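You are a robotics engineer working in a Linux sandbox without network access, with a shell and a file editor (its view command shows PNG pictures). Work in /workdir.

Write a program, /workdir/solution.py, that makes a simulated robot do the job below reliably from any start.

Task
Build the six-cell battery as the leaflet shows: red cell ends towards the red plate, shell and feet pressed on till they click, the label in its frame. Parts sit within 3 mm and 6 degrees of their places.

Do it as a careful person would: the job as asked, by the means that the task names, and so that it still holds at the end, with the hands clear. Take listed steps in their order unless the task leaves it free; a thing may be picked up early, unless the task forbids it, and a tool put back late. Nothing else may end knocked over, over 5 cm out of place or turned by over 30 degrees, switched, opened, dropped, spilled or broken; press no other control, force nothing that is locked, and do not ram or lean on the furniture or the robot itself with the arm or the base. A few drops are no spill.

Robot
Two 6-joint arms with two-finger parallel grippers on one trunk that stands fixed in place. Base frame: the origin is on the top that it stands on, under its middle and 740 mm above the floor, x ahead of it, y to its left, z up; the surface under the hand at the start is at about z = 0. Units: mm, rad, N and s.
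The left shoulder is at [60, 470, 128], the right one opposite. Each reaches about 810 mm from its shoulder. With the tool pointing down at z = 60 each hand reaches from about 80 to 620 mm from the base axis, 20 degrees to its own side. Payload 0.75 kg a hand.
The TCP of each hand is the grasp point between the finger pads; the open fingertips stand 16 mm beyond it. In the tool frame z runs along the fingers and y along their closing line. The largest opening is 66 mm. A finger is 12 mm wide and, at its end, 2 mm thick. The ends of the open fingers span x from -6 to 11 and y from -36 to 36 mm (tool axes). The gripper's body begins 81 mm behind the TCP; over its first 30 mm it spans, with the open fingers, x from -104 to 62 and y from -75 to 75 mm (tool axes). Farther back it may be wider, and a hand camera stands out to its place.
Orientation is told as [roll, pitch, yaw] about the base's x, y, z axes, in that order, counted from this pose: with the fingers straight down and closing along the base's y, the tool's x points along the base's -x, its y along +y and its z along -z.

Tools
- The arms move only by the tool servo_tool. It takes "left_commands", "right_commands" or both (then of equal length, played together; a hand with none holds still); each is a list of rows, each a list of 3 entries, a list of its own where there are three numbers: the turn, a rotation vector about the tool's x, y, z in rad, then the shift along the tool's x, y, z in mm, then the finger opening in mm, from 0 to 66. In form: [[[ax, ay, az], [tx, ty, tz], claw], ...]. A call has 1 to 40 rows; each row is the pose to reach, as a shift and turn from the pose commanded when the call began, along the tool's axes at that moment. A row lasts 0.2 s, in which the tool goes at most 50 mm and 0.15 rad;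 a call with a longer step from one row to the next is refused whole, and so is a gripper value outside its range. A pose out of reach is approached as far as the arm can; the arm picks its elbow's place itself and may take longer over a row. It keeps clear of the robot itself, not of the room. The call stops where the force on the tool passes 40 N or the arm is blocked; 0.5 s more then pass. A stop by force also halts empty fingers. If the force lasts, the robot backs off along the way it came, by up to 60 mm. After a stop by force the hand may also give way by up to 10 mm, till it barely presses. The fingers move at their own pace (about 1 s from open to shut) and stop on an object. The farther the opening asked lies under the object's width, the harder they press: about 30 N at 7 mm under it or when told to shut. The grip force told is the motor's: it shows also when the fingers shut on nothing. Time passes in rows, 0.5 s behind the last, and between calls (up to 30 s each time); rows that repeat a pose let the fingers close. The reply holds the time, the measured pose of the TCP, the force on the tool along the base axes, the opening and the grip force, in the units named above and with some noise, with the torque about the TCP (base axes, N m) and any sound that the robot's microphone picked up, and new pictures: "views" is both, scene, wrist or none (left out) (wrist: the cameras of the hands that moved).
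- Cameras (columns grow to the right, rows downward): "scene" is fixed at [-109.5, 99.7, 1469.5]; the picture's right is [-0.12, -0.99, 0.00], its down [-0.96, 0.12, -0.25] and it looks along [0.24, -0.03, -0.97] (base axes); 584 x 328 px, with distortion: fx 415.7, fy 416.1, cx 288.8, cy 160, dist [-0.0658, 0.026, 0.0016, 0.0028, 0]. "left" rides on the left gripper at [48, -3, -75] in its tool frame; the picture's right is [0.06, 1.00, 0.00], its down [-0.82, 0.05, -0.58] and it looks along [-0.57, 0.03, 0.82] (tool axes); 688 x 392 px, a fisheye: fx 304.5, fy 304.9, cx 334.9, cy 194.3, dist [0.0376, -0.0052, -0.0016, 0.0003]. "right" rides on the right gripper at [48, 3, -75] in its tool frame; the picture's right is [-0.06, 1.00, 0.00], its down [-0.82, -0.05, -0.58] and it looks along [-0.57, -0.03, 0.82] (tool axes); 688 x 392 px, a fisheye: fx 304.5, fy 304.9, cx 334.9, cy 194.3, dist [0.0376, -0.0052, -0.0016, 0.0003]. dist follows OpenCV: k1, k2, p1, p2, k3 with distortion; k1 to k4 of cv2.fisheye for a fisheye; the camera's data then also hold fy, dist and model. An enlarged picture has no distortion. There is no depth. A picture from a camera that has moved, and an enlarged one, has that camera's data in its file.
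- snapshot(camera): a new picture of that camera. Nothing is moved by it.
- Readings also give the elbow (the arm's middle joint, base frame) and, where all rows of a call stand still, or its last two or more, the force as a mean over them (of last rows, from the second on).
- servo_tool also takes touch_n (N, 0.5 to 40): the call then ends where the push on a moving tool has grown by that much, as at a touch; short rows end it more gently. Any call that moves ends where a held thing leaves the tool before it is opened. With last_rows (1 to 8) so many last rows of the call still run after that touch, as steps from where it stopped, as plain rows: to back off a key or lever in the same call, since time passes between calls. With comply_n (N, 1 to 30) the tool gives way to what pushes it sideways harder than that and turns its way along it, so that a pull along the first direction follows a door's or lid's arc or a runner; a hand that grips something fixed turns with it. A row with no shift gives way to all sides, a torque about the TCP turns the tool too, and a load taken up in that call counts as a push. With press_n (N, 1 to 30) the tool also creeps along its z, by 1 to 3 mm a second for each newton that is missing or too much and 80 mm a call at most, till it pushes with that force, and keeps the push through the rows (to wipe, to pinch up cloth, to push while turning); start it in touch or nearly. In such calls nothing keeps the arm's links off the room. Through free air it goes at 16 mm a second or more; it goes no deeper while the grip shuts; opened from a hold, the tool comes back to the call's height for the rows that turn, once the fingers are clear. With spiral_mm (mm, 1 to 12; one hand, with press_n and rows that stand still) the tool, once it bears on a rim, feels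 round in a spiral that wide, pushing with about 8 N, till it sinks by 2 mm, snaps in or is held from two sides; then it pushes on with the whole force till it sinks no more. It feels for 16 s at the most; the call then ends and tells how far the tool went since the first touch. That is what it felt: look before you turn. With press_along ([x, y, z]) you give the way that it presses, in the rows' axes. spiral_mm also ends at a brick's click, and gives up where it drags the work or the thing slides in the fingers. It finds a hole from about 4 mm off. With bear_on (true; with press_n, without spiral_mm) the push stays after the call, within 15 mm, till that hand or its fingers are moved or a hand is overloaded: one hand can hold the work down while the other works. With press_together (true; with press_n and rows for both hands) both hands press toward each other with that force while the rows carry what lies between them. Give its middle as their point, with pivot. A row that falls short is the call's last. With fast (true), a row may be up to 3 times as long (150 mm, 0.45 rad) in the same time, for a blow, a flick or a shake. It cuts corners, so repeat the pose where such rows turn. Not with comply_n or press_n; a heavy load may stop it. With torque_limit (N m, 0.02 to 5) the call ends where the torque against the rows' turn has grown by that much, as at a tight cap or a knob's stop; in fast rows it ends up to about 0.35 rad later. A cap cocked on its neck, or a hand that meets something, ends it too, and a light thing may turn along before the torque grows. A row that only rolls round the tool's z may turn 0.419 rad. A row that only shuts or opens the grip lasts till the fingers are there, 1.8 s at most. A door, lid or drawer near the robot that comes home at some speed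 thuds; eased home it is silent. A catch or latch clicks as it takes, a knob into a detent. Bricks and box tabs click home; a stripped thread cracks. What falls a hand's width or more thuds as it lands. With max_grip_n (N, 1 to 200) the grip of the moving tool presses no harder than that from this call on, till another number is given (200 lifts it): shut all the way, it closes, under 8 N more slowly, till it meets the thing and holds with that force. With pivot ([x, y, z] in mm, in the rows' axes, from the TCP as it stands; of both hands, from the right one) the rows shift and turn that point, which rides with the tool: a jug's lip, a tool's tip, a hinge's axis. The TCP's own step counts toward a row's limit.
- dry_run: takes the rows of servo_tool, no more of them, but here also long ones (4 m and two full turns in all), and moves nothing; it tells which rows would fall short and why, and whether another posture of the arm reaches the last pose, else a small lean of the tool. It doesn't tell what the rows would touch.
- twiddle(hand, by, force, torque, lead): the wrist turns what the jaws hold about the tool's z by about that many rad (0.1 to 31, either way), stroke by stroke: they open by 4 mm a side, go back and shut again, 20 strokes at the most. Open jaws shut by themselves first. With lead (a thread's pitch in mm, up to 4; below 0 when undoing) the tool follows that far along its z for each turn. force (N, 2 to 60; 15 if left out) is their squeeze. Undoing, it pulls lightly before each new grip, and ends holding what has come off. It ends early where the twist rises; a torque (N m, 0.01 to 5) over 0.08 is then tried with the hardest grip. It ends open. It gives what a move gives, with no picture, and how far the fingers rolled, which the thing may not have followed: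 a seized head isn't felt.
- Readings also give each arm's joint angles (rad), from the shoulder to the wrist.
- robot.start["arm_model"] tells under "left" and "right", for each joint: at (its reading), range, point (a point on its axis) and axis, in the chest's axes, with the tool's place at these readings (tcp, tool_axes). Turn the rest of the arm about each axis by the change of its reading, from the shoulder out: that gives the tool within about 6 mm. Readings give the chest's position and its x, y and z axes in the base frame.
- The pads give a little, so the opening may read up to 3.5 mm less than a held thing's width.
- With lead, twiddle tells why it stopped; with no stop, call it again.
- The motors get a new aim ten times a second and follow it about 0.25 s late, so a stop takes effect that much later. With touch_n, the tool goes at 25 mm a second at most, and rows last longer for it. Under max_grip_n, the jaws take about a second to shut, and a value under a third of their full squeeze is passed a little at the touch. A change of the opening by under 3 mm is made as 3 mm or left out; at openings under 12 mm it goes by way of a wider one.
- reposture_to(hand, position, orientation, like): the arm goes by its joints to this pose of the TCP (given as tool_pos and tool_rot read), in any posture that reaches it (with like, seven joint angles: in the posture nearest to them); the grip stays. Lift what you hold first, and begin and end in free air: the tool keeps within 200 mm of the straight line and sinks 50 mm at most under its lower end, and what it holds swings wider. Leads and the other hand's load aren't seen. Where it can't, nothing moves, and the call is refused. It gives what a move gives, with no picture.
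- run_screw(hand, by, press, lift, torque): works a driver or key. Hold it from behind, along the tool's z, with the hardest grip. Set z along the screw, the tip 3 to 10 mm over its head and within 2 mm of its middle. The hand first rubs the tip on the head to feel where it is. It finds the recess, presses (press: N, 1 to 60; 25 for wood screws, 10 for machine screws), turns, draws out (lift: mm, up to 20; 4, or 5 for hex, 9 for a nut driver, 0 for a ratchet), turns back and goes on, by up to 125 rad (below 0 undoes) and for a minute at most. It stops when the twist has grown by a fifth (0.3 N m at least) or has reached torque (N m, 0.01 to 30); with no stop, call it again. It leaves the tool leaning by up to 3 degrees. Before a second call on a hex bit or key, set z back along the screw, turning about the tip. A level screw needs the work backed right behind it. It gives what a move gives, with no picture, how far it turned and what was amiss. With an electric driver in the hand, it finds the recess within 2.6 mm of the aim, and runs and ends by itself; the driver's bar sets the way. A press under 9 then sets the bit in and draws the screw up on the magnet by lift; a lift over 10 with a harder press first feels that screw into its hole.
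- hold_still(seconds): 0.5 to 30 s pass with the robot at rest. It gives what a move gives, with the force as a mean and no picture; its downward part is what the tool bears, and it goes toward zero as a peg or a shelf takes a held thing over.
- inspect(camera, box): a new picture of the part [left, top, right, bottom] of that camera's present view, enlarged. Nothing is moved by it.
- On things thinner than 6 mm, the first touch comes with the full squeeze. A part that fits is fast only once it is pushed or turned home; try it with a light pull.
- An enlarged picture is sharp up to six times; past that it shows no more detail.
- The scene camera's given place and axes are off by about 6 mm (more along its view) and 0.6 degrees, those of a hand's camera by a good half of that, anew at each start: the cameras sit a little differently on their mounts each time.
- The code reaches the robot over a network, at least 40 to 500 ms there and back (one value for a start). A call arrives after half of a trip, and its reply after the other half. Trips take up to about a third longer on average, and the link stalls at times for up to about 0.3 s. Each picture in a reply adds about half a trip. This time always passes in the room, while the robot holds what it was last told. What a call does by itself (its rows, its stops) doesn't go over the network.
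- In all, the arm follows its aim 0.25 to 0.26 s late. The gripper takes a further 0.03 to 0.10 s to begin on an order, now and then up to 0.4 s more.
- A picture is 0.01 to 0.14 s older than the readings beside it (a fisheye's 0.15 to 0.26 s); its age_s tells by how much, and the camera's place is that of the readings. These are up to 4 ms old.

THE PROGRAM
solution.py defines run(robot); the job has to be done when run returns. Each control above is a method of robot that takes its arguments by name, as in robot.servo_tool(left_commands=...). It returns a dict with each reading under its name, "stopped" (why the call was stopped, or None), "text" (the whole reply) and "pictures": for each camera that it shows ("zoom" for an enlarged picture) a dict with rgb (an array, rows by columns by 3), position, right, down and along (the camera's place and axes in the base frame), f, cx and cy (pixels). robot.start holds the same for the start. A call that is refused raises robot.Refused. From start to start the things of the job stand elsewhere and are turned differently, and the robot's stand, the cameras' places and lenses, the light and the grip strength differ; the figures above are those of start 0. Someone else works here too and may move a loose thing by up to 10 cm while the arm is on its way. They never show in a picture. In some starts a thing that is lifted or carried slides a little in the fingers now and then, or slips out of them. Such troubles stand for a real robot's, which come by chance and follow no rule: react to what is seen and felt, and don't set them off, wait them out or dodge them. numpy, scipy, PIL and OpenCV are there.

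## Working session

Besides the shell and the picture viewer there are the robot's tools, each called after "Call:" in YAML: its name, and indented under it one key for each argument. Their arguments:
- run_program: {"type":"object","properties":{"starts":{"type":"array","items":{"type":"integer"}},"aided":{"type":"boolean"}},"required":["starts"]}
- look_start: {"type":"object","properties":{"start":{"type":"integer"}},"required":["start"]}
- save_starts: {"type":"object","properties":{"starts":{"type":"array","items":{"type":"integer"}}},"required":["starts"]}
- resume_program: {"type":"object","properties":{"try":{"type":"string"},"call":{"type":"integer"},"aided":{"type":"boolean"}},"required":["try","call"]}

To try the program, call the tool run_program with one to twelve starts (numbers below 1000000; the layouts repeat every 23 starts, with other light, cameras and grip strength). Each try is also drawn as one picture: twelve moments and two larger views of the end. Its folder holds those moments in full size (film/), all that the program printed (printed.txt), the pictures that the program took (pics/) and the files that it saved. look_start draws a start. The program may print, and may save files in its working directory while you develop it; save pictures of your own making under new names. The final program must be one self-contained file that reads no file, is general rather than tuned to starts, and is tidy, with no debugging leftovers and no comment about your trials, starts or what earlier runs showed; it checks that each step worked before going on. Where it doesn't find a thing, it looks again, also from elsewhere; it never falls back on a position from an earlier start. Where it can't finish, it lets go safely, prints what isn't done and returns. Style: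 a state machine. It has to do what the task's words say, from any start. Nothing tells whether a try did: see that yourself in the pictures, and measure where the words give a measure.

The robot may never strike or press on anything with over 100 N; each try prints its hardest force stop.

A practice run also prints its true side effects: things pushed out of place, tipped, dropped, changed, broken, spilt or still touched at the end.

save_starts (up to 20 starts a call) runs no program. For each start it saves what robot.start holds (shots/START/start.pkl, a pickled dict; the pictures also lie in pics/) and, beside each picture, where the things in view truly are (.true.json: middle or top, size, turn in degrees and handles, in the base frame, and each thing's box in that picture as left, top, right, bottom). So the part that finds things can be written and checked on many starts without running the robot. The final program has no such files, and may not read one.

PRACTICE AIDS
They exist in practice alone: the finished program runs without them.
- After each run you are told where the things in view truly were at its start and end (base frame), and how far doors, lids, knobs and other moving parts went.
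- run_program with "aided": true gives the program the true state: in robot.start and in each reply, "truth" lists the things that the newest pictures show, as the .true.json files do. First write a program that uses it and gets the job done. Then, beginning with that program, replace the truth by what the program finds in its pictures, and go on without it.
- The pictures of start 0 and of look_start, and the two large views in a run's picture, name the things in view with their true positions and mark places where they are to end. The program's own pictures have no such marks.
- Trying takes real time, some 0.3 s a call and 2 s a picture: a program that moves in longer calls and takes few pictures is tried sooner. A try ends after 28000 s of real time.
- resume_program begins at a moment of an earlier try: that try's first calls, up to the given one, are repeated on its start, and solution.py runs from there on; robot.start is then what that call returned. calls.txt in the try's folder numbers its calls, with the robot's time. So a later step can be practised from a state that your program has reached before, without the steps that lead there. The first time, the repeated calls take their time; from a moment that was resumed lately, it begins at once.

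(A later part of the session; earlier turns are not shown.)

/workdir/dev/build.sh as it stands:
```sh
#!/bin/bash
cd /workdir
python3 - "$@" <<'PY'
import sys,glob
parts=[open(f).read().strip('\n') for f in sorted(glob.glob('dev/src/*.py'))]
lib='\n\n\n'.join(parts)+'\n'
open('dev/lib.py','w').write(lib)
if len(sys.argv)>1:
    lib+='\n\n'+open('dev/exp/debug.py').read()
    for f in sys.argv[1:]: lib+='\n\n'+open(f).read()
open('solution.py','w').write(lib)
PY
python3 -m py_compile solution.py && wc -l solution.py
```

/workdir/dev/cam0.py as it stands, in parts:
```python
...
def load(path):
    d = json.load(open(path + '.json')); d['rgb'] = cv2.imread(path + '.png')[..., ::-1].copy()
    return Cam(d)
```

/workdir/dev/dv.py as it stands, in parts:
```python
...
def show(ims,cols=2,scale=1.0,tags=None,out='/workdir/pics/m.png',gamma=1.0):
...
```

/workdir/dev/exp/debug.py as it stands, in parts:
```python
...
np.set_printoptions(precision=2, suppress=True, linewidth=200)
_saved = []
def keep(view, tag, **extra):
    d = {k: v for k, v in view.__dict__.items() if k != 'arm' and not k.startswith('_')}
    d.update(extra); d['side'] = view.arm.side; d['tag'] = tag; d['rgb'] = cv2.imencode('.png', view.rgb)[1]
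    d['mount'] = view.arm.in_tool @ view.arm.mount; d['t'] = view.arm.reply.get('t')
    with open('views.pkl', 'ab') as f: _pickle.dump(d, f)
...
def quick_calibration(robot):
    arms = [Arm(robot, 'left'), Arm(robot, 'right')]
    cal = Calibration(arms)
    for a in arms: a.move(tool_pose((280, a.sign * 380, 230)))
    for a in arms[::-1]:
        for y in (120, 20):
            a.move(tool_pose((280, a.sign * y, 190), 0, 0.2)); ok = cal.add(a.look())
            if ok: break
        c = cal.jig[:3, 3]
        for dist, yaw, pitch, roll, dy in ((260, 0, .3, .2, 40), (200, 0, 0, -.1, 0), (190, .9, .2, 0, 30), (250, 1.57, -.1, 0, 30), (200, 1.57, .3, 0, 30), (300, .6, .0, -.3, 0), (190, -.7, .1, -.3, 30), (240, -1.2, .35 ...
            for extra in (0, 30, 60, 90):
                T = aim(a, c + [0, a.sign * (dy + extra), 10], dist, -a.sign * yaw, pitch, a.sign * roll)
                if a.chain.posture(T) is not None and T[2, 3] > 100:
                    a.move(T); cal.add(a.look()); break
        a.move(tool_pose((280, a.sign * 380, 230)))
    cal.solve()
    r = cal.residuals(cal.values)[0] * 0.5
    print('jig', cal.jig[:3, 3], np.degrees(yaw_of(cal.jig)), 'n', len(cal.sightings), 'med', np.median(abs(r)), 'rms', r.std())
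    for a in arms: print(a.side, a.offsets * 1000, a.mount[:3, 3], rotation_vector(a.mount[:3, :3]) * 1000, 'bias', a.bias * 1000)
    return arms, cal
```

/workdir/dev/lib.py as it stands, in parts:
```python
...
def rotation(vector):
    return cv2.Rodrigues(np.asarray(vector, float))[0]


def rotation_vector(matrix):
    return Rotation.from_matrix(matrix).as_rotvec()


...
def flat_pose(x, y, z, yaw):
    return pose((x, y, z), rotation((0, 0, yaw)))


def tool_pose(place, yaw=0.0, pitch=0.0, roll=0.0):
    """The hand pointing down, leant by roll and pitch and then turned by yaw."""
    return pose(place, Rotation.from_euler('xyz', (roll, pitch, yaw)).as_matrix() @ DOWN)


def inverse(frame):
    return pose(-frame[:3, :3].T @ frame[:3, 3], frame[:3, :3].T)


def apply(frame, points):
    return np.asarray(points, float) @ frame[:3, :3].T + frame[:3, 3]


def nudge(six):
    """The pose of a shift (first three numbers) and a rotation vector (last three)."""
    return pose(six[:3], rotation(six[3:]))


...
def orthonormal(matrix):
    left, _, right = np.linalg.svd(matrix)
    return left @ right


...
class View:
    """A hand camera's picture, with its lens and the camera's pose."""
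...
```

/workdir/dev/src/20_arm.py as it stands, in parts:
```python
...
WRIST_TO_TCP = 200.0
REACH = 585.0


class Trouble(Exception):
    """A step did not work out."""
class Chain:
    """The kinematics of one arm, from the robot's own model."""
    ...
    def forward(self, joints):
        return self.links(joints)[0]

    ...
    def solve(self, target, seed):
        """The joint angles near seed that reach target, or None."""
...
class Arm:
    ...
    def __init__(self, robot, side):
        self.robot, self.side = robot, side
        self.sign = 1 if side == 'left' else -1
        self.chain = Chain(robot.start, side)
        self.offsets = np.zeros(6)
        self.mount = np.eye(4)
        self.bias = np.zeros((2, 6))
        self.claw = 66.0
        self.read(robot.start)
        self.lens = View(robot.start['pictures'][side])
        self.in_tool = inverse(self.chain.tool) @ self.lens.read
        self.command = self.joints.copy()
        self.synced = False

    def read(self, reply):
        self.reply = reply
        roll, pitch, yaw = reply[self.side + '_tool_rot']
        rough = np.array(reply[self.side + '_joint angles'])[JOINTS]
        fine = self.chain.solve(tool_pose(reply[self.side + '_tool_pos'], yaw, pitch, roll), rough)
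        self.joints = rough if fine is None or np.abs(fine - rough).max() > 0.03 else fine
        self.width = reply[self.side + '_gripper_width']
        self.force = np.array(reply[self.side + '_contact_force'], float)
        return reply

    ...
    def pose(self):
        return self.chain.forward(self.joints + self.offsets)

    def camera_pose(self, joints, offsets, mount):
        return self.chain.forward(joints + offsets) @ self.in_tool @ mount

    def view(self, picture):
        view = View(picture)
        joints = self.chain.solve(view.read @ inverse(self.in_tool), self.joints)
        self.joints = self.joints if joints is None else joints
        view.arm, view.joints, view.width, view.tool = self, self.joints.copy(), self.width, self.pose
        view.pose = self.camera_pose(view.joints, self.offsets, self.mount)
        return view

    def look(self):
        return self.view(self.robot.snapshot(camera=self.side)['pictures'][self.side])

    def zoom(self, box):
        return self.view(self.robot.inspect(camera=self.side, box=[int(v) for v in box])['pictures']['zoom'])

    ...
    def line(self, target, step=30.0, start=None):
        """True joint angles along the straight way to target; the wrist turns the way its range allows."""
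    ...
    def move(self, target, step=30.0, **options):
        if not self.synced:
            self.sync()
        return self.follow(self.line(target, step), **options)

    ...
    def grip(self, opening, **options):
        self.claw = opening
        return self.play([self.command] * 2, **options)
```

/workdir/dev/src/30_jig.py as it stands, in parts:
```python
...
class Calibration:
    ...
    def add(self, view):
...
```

View /workdir/pics/m.png

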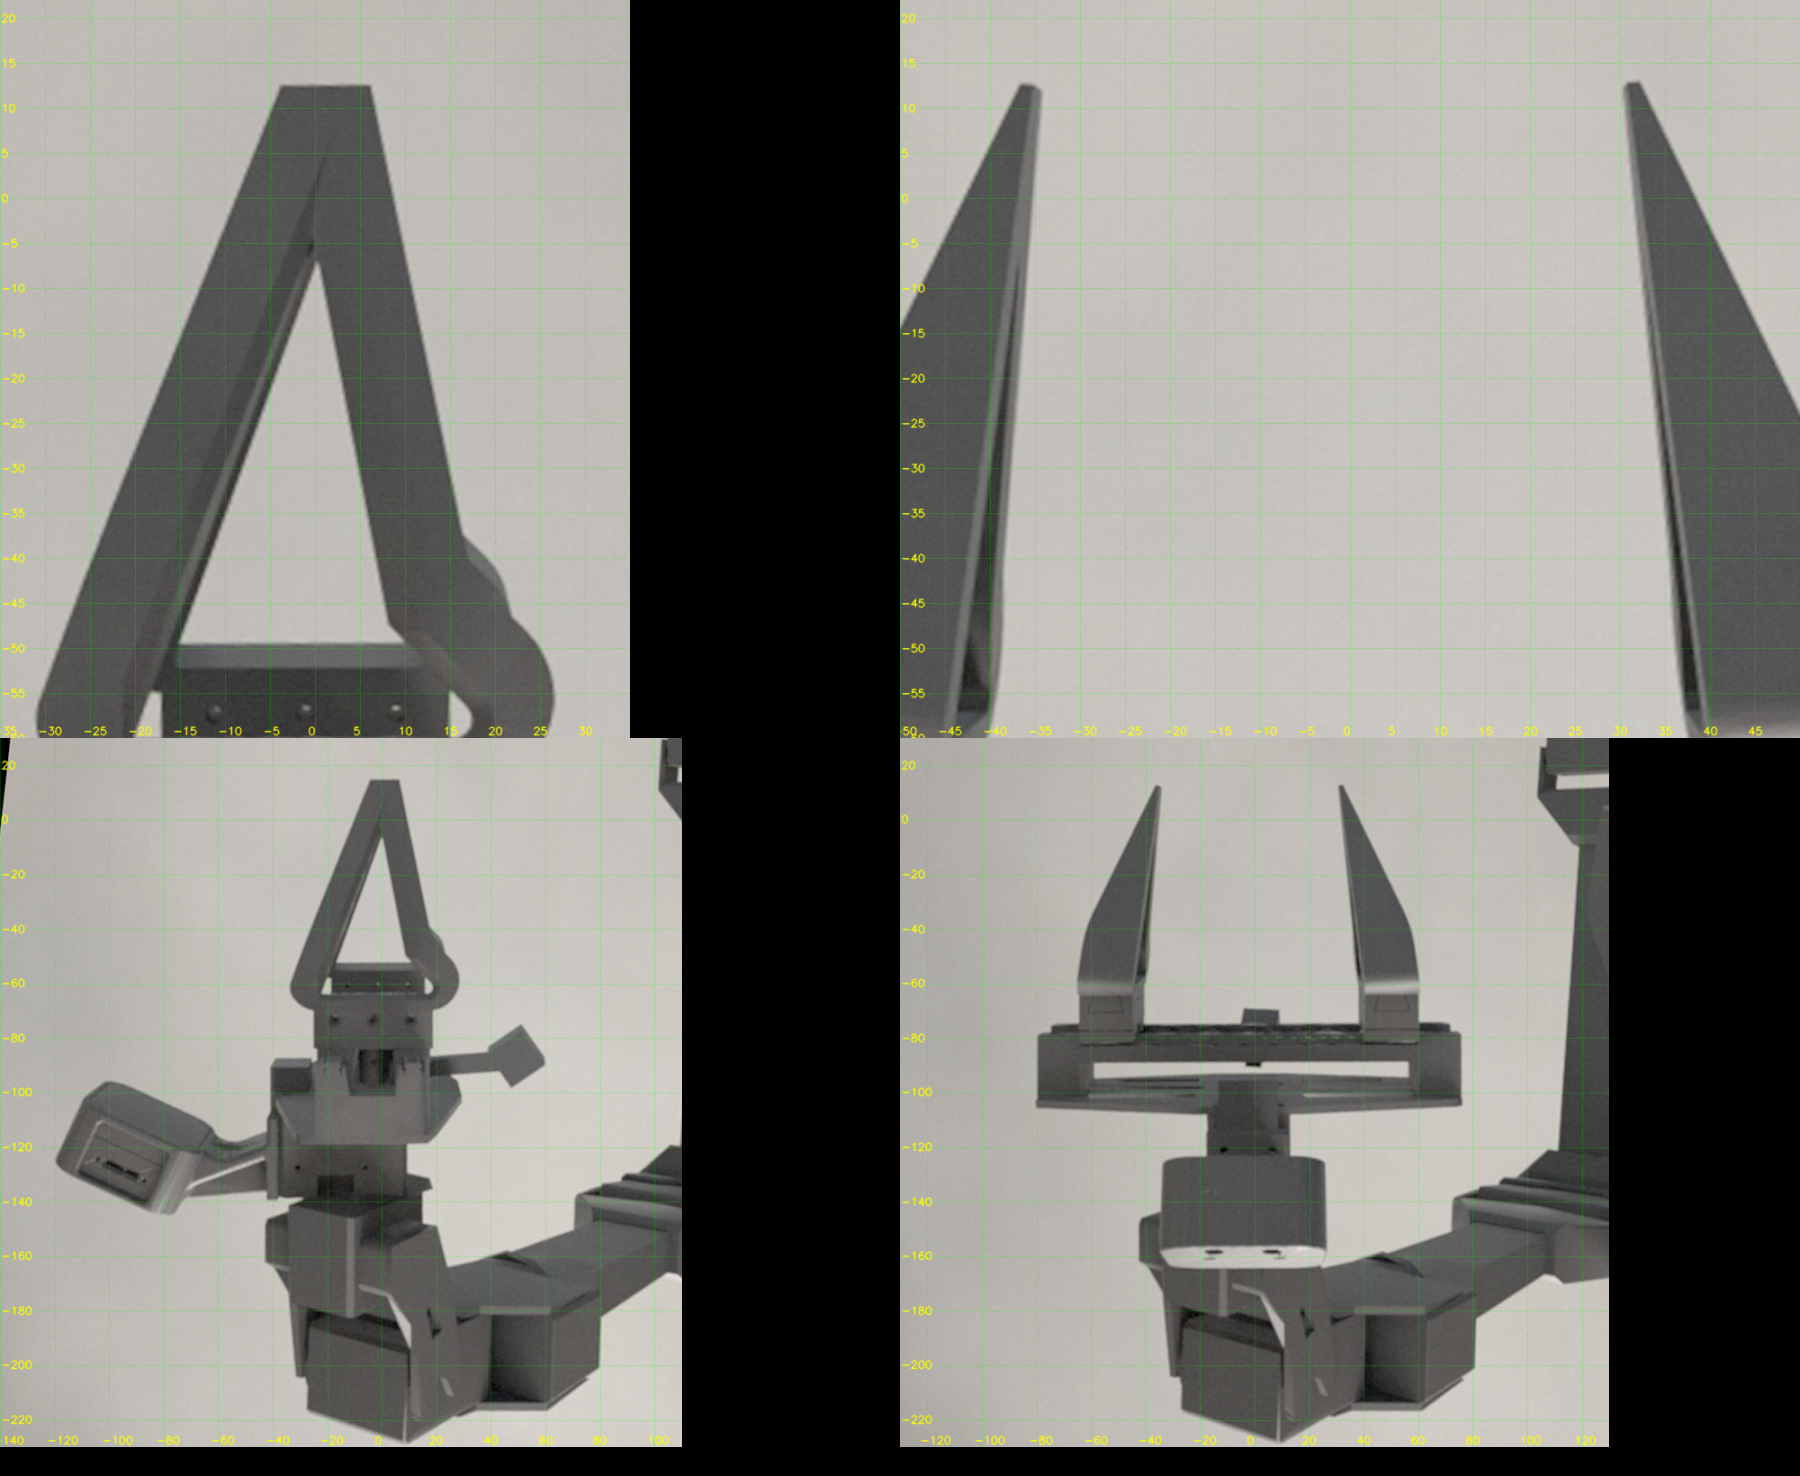

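```bash
cd /workdir
cat > dev/t8.py <<'E'
from dv import *
ims=[]; G={'left':[],'right':[]}
for s in range(26):
    st=pickle.load(open(f'/workdir/shots/{s}/start.pkl','rb'))
    if s<24: ims.append(st['pictures']['left' if s%2 else 'right']['rgb'])
    for side in G:
        v=View(st['pictures'][side]); r,p,y=st[side+'_tool_rot']; T=tool_pose(st[side+'_tool_pos'],y,p,r); c=Chain(st,side)
        a=inverse(T)@v.read; b=inverse(c.tool)@v.read
        G[side].append(np.r_[a[:3,3],rotation_vector(a[:3,:3])*1000,b[:3,3],rotation_vector(b[:3,:3])*1000])
for side in G:
    g=np.array(G[side]); print(side,g.mean(0),'\n',g.std(0))
print({k:v for k,v in st['pictures']['left'].items() if k!='rgb'})
print(st['arm_model']['left'], st['left_tool_pos'],st['chest position'],st['chest axes'])
show(ims,4,0.62,list(range(24)))
E
cd dev && python3 t8.py
```

```text
left [  48.14   -2.87  -74.73 -489.49 -461.49 1459.54   48.1    -2.87  -74.73 -489.65 -461.48 1459.58] 
 [0.59 0.58 0.2  1.18 1.52 0.97 0.61 0.6  0.18 1.18 1.11 0.94]
right [  48.04    2.69  -74.74 -468.72 -497.98 1574.68   48.03    2.67  -74.77 -468.56 -497.82 1574.48] 
 [0.75 0.72 0.18 1.28 1.33 1.3  0.74 0.69 0.18 1.2  1.12 0.94]
{'position': array([225.4, 224.2, 394.4]), 'right': array([-0.06,  1.  ,  0.01]), 'down': array([0.82, 0.04, 0.57]), 'along': array([ 0.57,  0.04, -0.82]), 'f': 304.5, 'cx': 334.9, 'cy': 194.3, 'fy': 304.9, 'dist': array([ 0.04, -0.01, -0.  ,  0.  ]), 'model': 'fisheye', 'age_s': 0.219}
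{'at': [0.85242, -0.07313, 0.0, 1.34774, -0.00017, 1.87588, 0.85085], 'range': [[-3.05433, 3.05433], [-1.81514, 1.22173], [0.0, 0.0], [0.03491, 3.10669], [-3.05433, 3.05433], [-1.8326, 2.19911], [-3.05433, 3.05433]], 'point': [[60.0, 470.0, -48.0], [60.0, 470.0, 0.0], [60.0, 470.0, 0.0], [84.7, 441.8, 303.6], [210.6, 297.8, 361.9], [273.5, 225.7, 391.1], [272.9, 226.5, 286.4]], 'axis': [[0.0, 0.0, -1.0], [0.7529, 0.6582, 0.0], [0.0, 0.0, 0.0], [0.7529, 0.6582, 0.0], [-0.6295, 0.7201, -0.2917], [0.7528, 0.6582, 0.0001], [0.0059, -0.0069, 1.0]], 'slides': [False, False, False, False, False, False, False], 'tcp': [272.4, 227.1, 191.4], 'tool_axes': [[-1.0, 0.0008, 0.0051], [0.0008, 1.0, 0.0069], [-0.0051, 0.0069, -1.0]]} [272.3, 227.2, 319.3] [0.1, 0.1, 127.9] [[1.0, 0.0004, 0.0], [-0.0004, 1.0, 0.0], [0.0, 0.0, 1.0]]
```

View /workdir/pics/m.png

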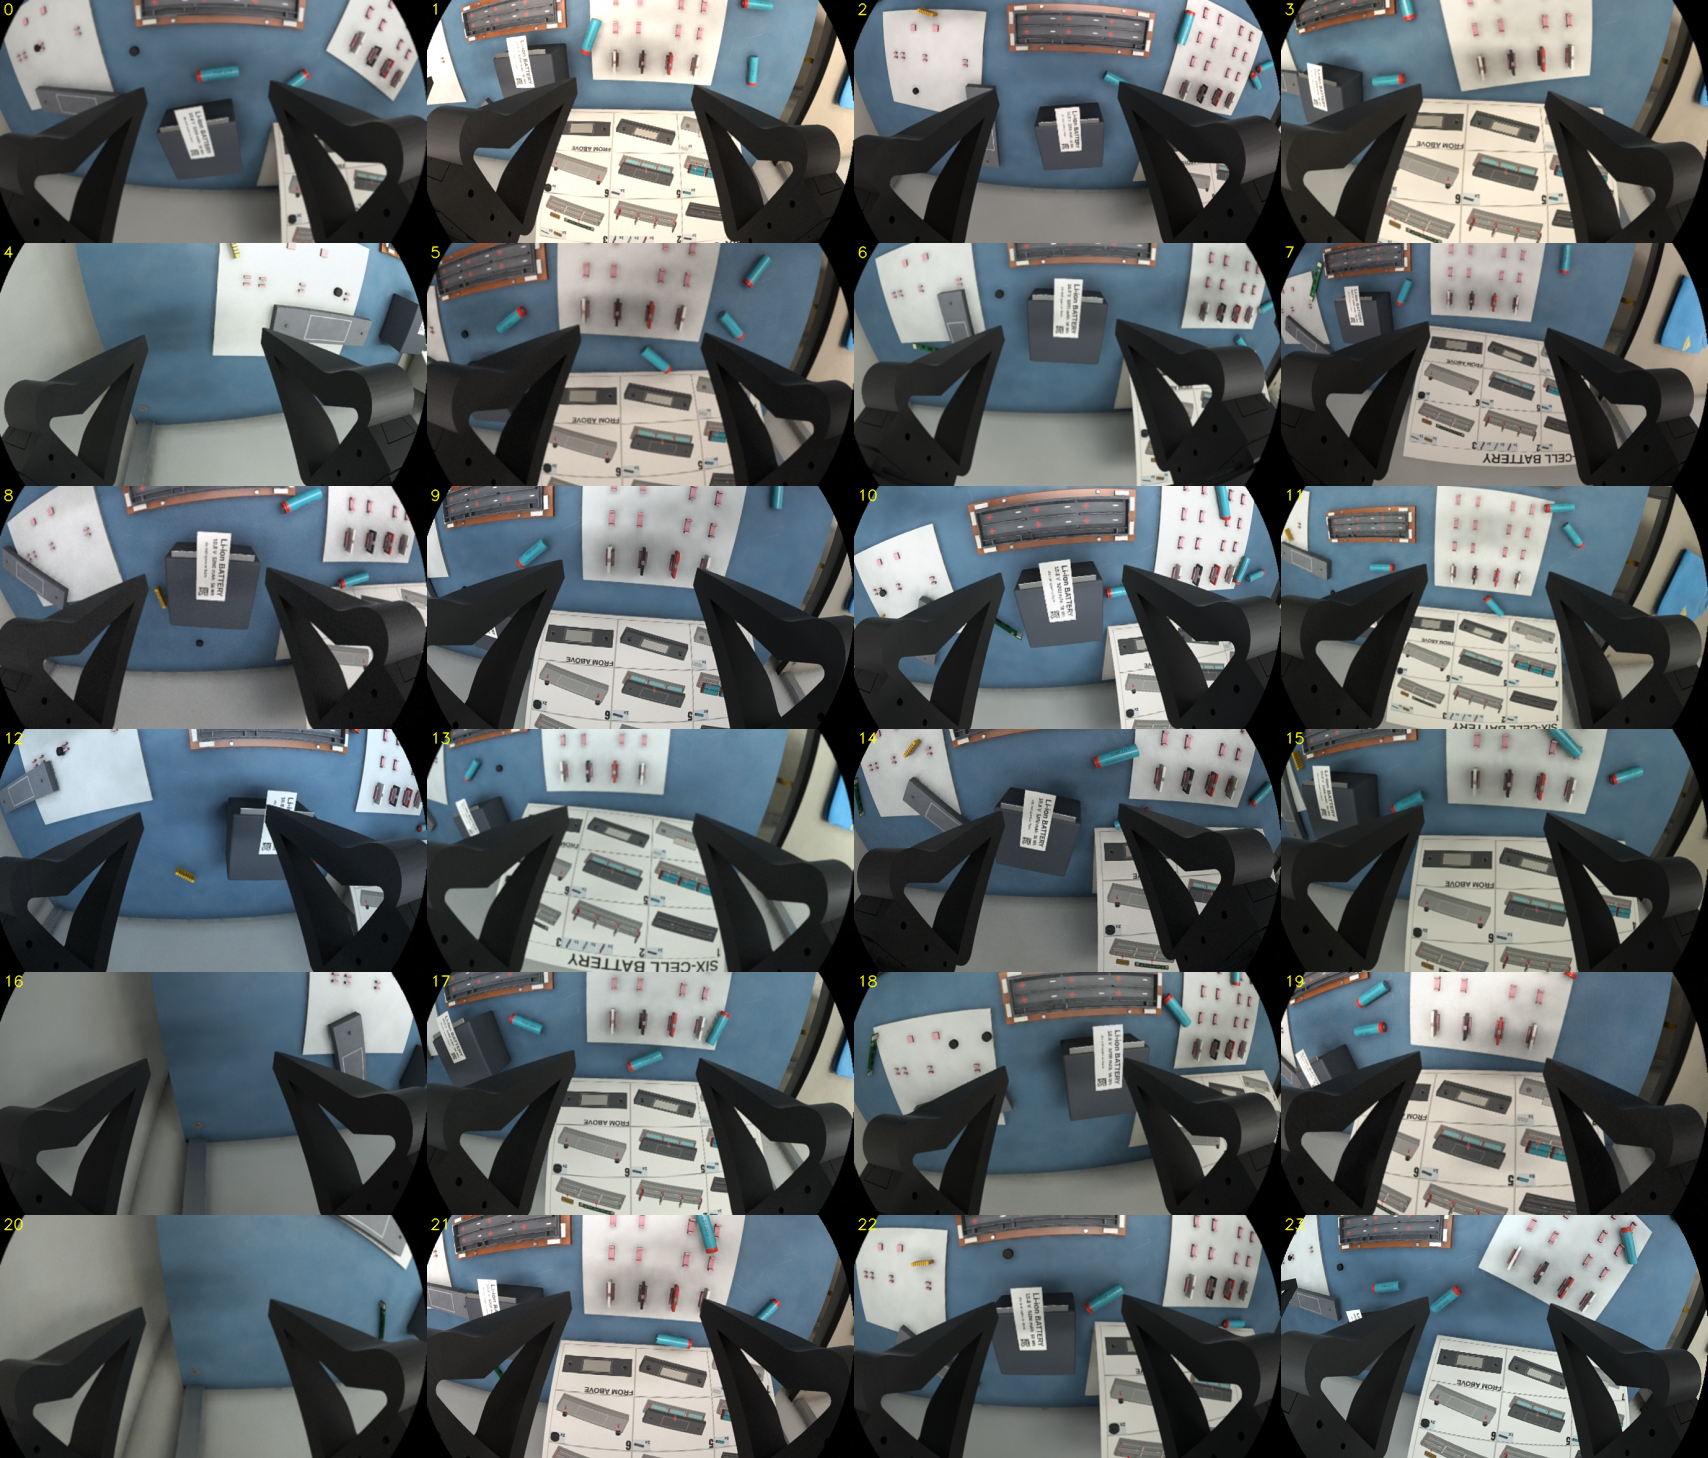

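```bash
cd /workdir && cat > dev/t8.py <<'E'
from dv import *
L=pickle.load(open(glob.glob('/workdir/runs/006*/log.pkl')[0],'rb'))
print(type(L),len(L)); e=L[3] if isinstance(L,list) else L
print(type(e), e.keys() if isinstance(e,dict) else [type(x) for x in e])
E
cd dev && python3 t8.py; cat t7.py | head -40
```

```text
<class 'list'> 95
<class 'dict'> dict_keys(['stopped', 'text', 't', 'left_tool_pos', 'left_tool_rot', 'left_contact_force', 'left_mean force', 'left_torque', 'left_gripper_width', 'left_grasp_force', 'left_joint angles', 'left_elbow', 'right_tool_pos', 'right_tool_rot', 'right_contact_force', 'right_mean force', 'right_torque', 'right_gripper_width', 'right_grasp_force', 'right_joint angles', 'right_elbow', "right joints allow a turn about the tool's z of", 'chest position', 'chest axes', 'pictures', 'side', 'cmd'])
import sys; sys.path.insert(0,'dev')
from lib import *
import pickle
np.set_printoptions(precision=4,suppress=True,linewidth=200)
for side in ('left','right'):
    A=[]
    for s in range(26):
        st=pickle.load(open(f'shots/{s}/start.pkl','rb'))
        r=st[side+'_tool_rot']; T=inverse(tool_pose(st[side+'_tool_pos'],r[2],r[1],r[0]))@View(st['pictures'][side]).read
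        A.append(np.r_[T[:3,3],rotation_vector(T[:3,:3]),st['pictures'][side]['f'],st['pictures'][side]['cx'],st['pictures'][side]['cy'],st['chest position']])
    print(np.mean(A,0),'\n',np.std(A,0))
```

```bash
cd /workdir && cat > dev/t8.py <<'E'
from dv import *
L=pickle.load(open(glob.glob('/workdir/runs/006*/log.pkl')[0],'rb'))
np.set_printoptions(precision=3)
for side in ('left','right'):
    A=[];B=[];C=[];P=[]
    for e in L[1:]:
        if e['side']!=side: continue
        v=View(e['pictures'][side]); r,p,y=e[side+'_tool_rot']; T=tool_pose(e[side+'_tool_pos'],y,p,r)
        A.append(np.c_[np.eye(3),T[:3,:3]]); B.append(v.read[:3,3]-T[:3,3]); P.append(T)
        C.append((T[:3,:3],v.read[:3,:3]))
    A=np.vstack(A);B=np.concatenate(B); x=np.linalg.lstsq(A,B,rcond=None)[0]; print(side,x,(A@x-B).reshape(-1,3).std(0))
    R0=orthonormal(sum(a.T@b for a,b in C)); D=np.concatenate([rotation_vector(b@R0.T@a.T) for a,b in C])*1000
    x=np.linalg.lstsq(A,D,rcond=None)[0]; print(x,(A@x-D).reshape(-1,3).std(0),rotation_vector(rotation(x[3:]/1000)@R0)*1000)
print(repr(e['pictures'][side]['right']),e['pictures'][side]['position'], e['text'])
E
cd dev && python3 t8.py
```

```text
left [ -0.788   0.081   0.158  48.029  -2.872 -74.654] [0.127 0.179 0.139]
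[-1.237  1.898  0.158 -1.199 -1.204  0.168] [0.513 0.61  0.569] [-490.132 -461.911 1459.977]
right [ -0.487  -0.995   0.326  47.944   2.92  -74.44 ] [0.144 0.164 0.165]
[-1.096  1.936 -0.025 -0.706 -1.445 -0.153] [0.698 0.669 0.691] [-468.825 -498.28  1574.48 ]Traceback (most recent call last):
  File "/workdir/dev/t8.py", line 14, in <module>
    print(repr(e['pictures'][side]['right']),e['pictures'][side]['position'], e['text'])
               ~~~~~~~~~~~~~^^^^^^
KeyError: 'right'
```

```bash
cd /workdir && cat > dev/t8.py <<'E'
from dv import *
import json
im=np.full((800,1400,3),255,np.uint8)
def P(x,y): return (int(700-y),int(700-x))
col={'cell':(0,160,160),'plate':(200,0,0),'board':(0,130,0),'connector':(220,180,0),'foot':(0,0,0),'upper':(130,130,130),'label':(200,0,200),'lower':(255,120,0)}
for g in range(-700,701,100):
    cv2.line(im,P(-100,g),P(700,g),(230,230,230)); cv2.line(im,P(g,-700),P(g,700),(230,230,230)); cv2.putText(im,str(g),P(-90,g),0,.4,(0,0,0)); cv2.putText(im,str(g),P(g,695),0,.4,(0,0,0))
for s in range(23):
    seen={}
    for f in glob.glob(f'/workdir/shots/{s}/pics/*.true.json'):
        for t in json.load(open(f))['things']: seen[(t['name'],tuple(t['centre']))]=t
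    for t in seen.values():
        c=[v for k,v in col.items() if k in t['name']][0]; x,y,_=t['centre']
        b=apply(flat_pose(x,y,0,np.radians(t['yaw'])),np.array([[1,1,0],[1,-1,0],[-1,-1,0],[-1,1,0]])*t['size']/2)
        cv2.polylines(im,[np.array([P(*q[:2]) for q in b])],True,c,1,cv2.LINE_AA)
        if 'plate' not in t['name']: cv2.putText(im,str(s),P(x,y),0,.35,c)
for y in (470,-470): cv2.circle(im,P(60,y),70,(0,0,255))
cv2.imwrite('/workdir/pics/m.png',im[...,::-1])
E
cd dev && python3 t8.py
```

```text
Traceback (most recent call last):
  File "/workdir/dev/t8.py", line 13, in <module>
    c=[v for k,v in col.items() if k in t['name']][0]; x,y,_=t['centre']
      ~~~~~~~~~~~~~~~~~~~~~~~~~~~~~~~~~~~~~~~~~~~~^^^
IndexError: list index out of range
```

View /workdir/pics/m.png

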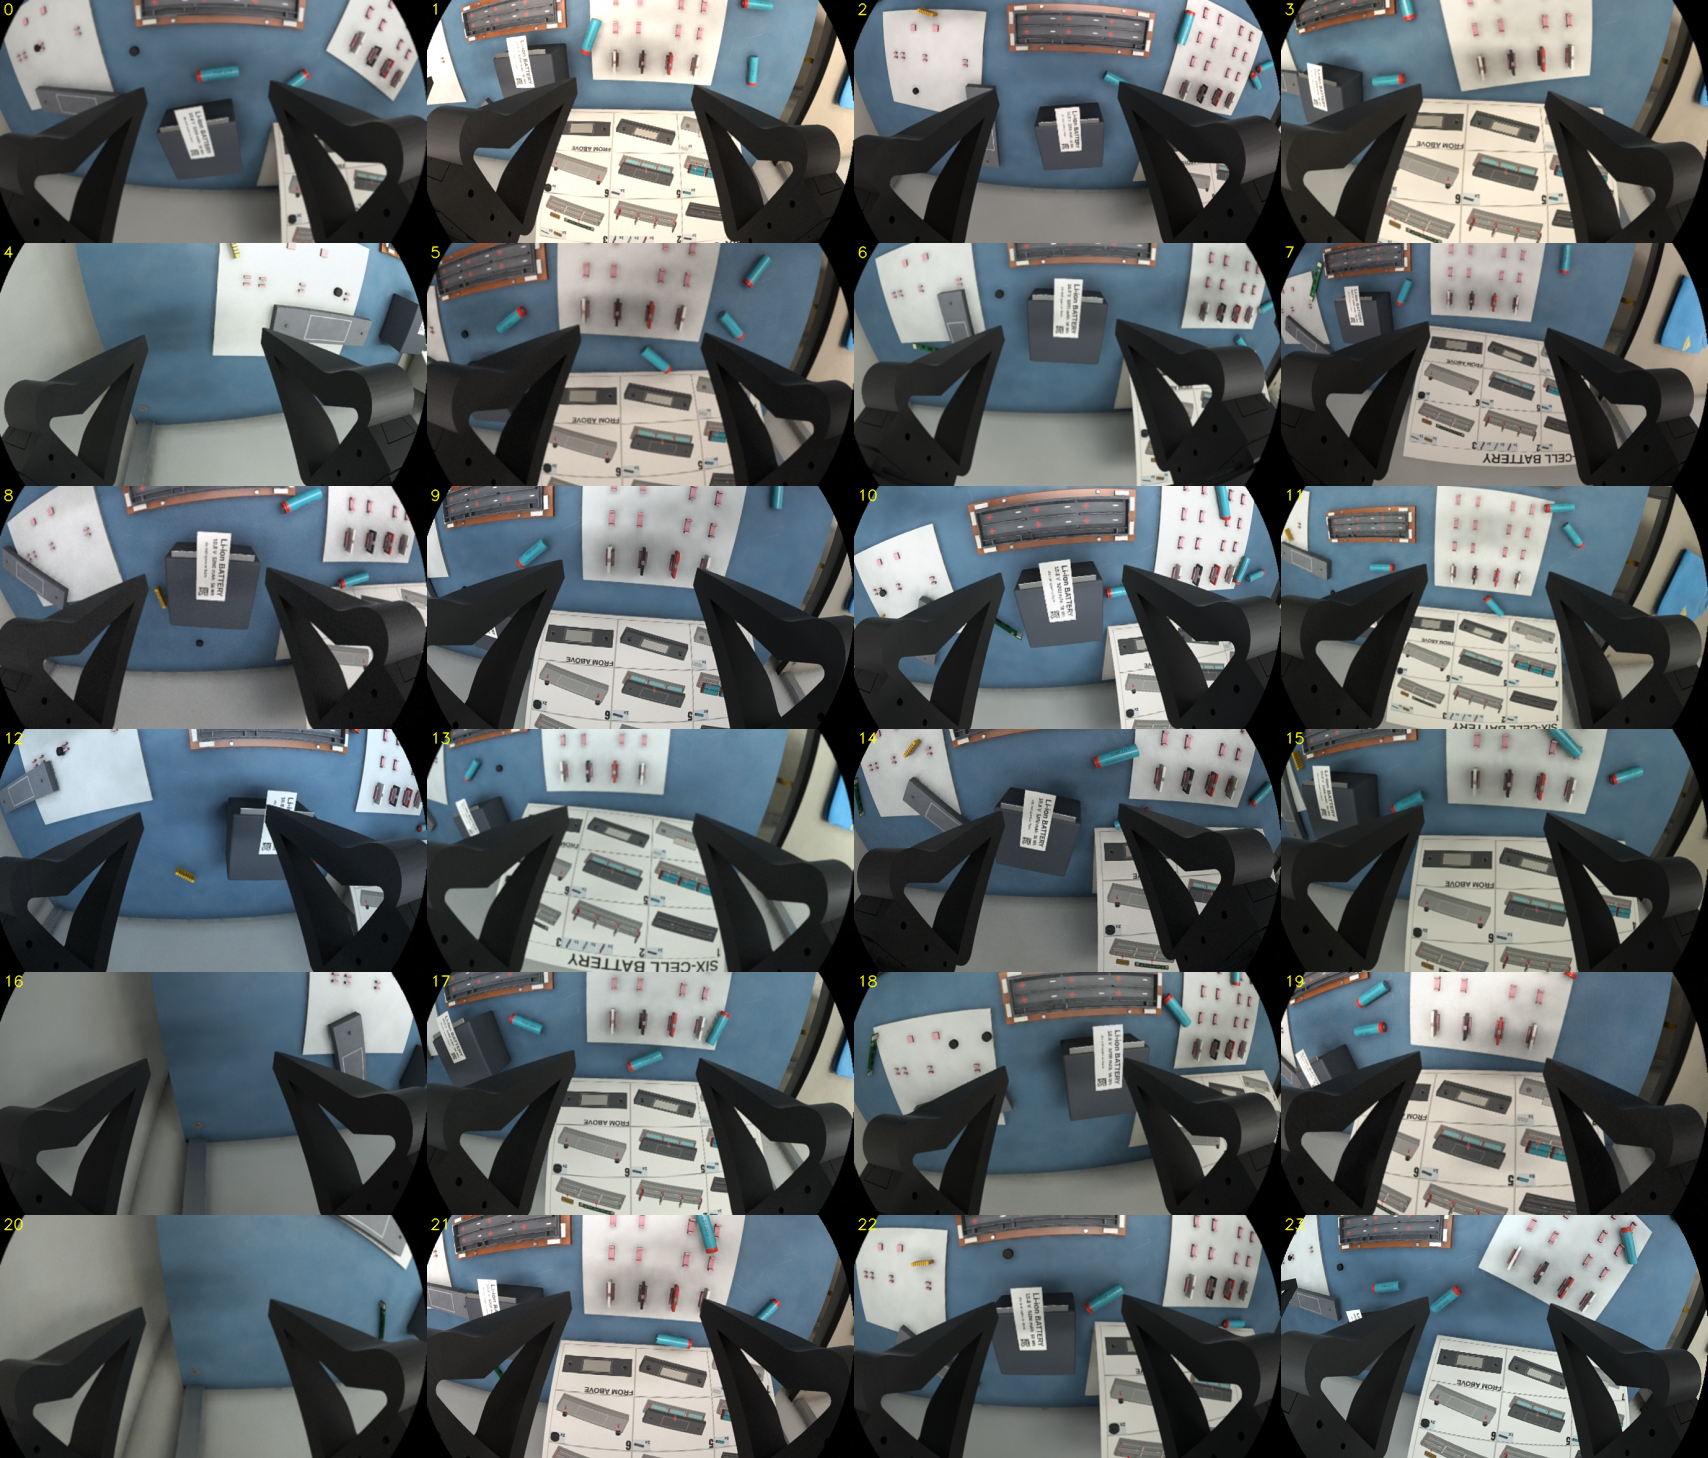

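```bash
cd /workdir && sed -i "s/c=\[v for k,v in col.items() if k in t\['name'\]\]\[0\]/c=([v for k,v in col.items() if k in t['name']] or [print(s,t) or (0,0,255)])[0]/" dev/t8.py && cd dev && python3 t8.py | cut -c1-250 | head
```

```text
12 {'name': 'leaflet', 'centre': [587.0, 357.0, 133.0], 'size': [420.0, 193.0, 265.0], 'yaw': -90.0, 'tilt': 0, 'foot_top_z': [0.0, 265.0], 'box': [63, 148, 590, 459]}
```

View /workdir/pics/m.png

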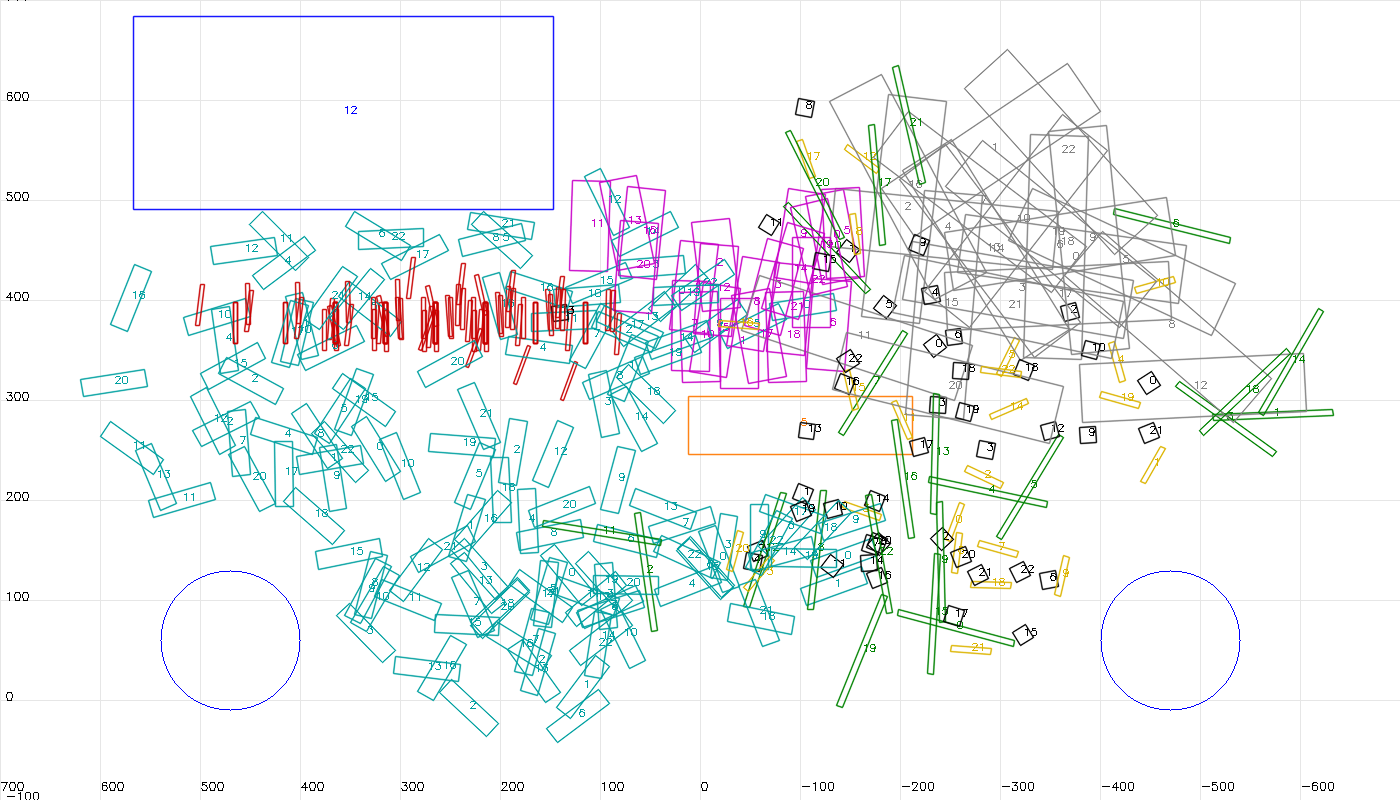

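```bash
cd /workdir && python3 - <<'E'
s=open('dev/src/20_arm.py').read()
s=s.replace('''REACH = 585.0
''','''REACH = 585.0
CAMERAS = {'left': nudge((48.0, -2.9, -74.6, -0.4897, -0.4616, 1.4597)),
           'right': nudge((48.0, 2.9, -74.6, -0.4687, -0.4981, 1.5746))}
''')
s=s.replace('''        self.claw = 66.0
        self.read(robot.start)
        self.lens = View(robot.start['pictures'][side])
        self.in_tool = inverse(self.chain.tool) @ self.lens.read
''','''        self.claw = 66.0
        self.in_tool = CAMERAS[side]
        self.gaps, self.gap = [], np.zeros(6)
        self.read(robot.start)
        self.lens = self.view(robot.start['pictures'][side])
''')
s=s.replace('''        fine = self.chain.solve(tool_pose(reply[self.side + '_tool_pos'], yaw, pitch, roll), rough)
''','''        self.told = tool_pose(reply[self.side + '_tool_pos'], yaw, pitch, roll)
        fine = self.chain.solve(pose(self.told[:3, 3] + self.gap[:3], rotation(self.gap[3:]) @ self.told[:3, :3]), rough)
''')
s=s.replace('''        view = View(picture)
        joints = self.chain.solve(view.read @ inverse(self.in_tool), self.joints)
''','''        """Places a picture; the first after a move also tells how the pictures' poses differ from the readings."""
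        view = View(picture)
        tool = view.read @ inverse(self.in_tool)
        if self.told is not None:
            self.gaps.append(np.r_[(tool - self.told)[:3, 3], rotation_vector(tool[:3, :3] @ self.told[:3, :3].T)])
            self.gap, self.told = np.median(self.gaps, 0), None
        joints = self.chain.solve(tool, self.joints)
''')
open('dev/src/20_arm.py','w').write(s)
s=open('dev/exp/debug.py').read()
s=s.replace("ok = cal.add(a.look())","v = a.look(); ok = cal.add(v); allviews.append(v)").replace("a.move(T); cal.add(a.look()); break","a.move(T); v = a.look(); cal.add(v); allviews.append(v); break")
s=s.replace("_saved = []","allviews = []")
s=s.replace("    for a in arms: print(a.side, a.offsets","    for v in allviews: v.pose = v.arm.camera_pose(v.joints, v.arm.offsets, v.arm.mount); v.tool = v.arm.chain.forward(v.joints + v.arm.offsets)\n    for a in arms: print(a.side, a.offsets").replace(", 'bias', a.bias * 1000)",")")
open('dev/exp/debug.py','w').write(s)
E
cat > dev/exp/e2.py <<'E'
def run(robot):
    (L, R), cal = quick_calibration(robot)
    J = cal.jig
    for v in allviews: keep(v, 'cal', jig=J)
    things = {}
    def shot(a, tag):
        r = robot.snapshot(camera=a.side); v = a.view(r['pictures'][a.side])
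        keep(v, tag, jig=J, truth=r.get('truth'))
    for a in (L, R):
        s = a.sign
        for p, yaw, pitch in (((330, 470, 270), 0, .3), ((410, 380, 290), 0, -.05), ((400, 110, 280), 0, -.05), ((290, 150, 270), 0, .3), ((160, 190, 270), 0, .45)):
            a.move(tool_pose((p[0], s * p[1], p[2]), yaw, pitch)); shot(a, 'survey')
        a.move(tool_pose((250, s * 280, 150), 0, .3))
        for claw in (22, 66):
            a.grip(claw); robot.hold_still(seconds=0.5); keep(a.zoom((215, 75, 455, 235)), 'fingers')
        a.move(tool_pose((280, s * 420, 230)))
E
dev/build.sh dev/exp/e2.py
```

```text
543 solution.py
```

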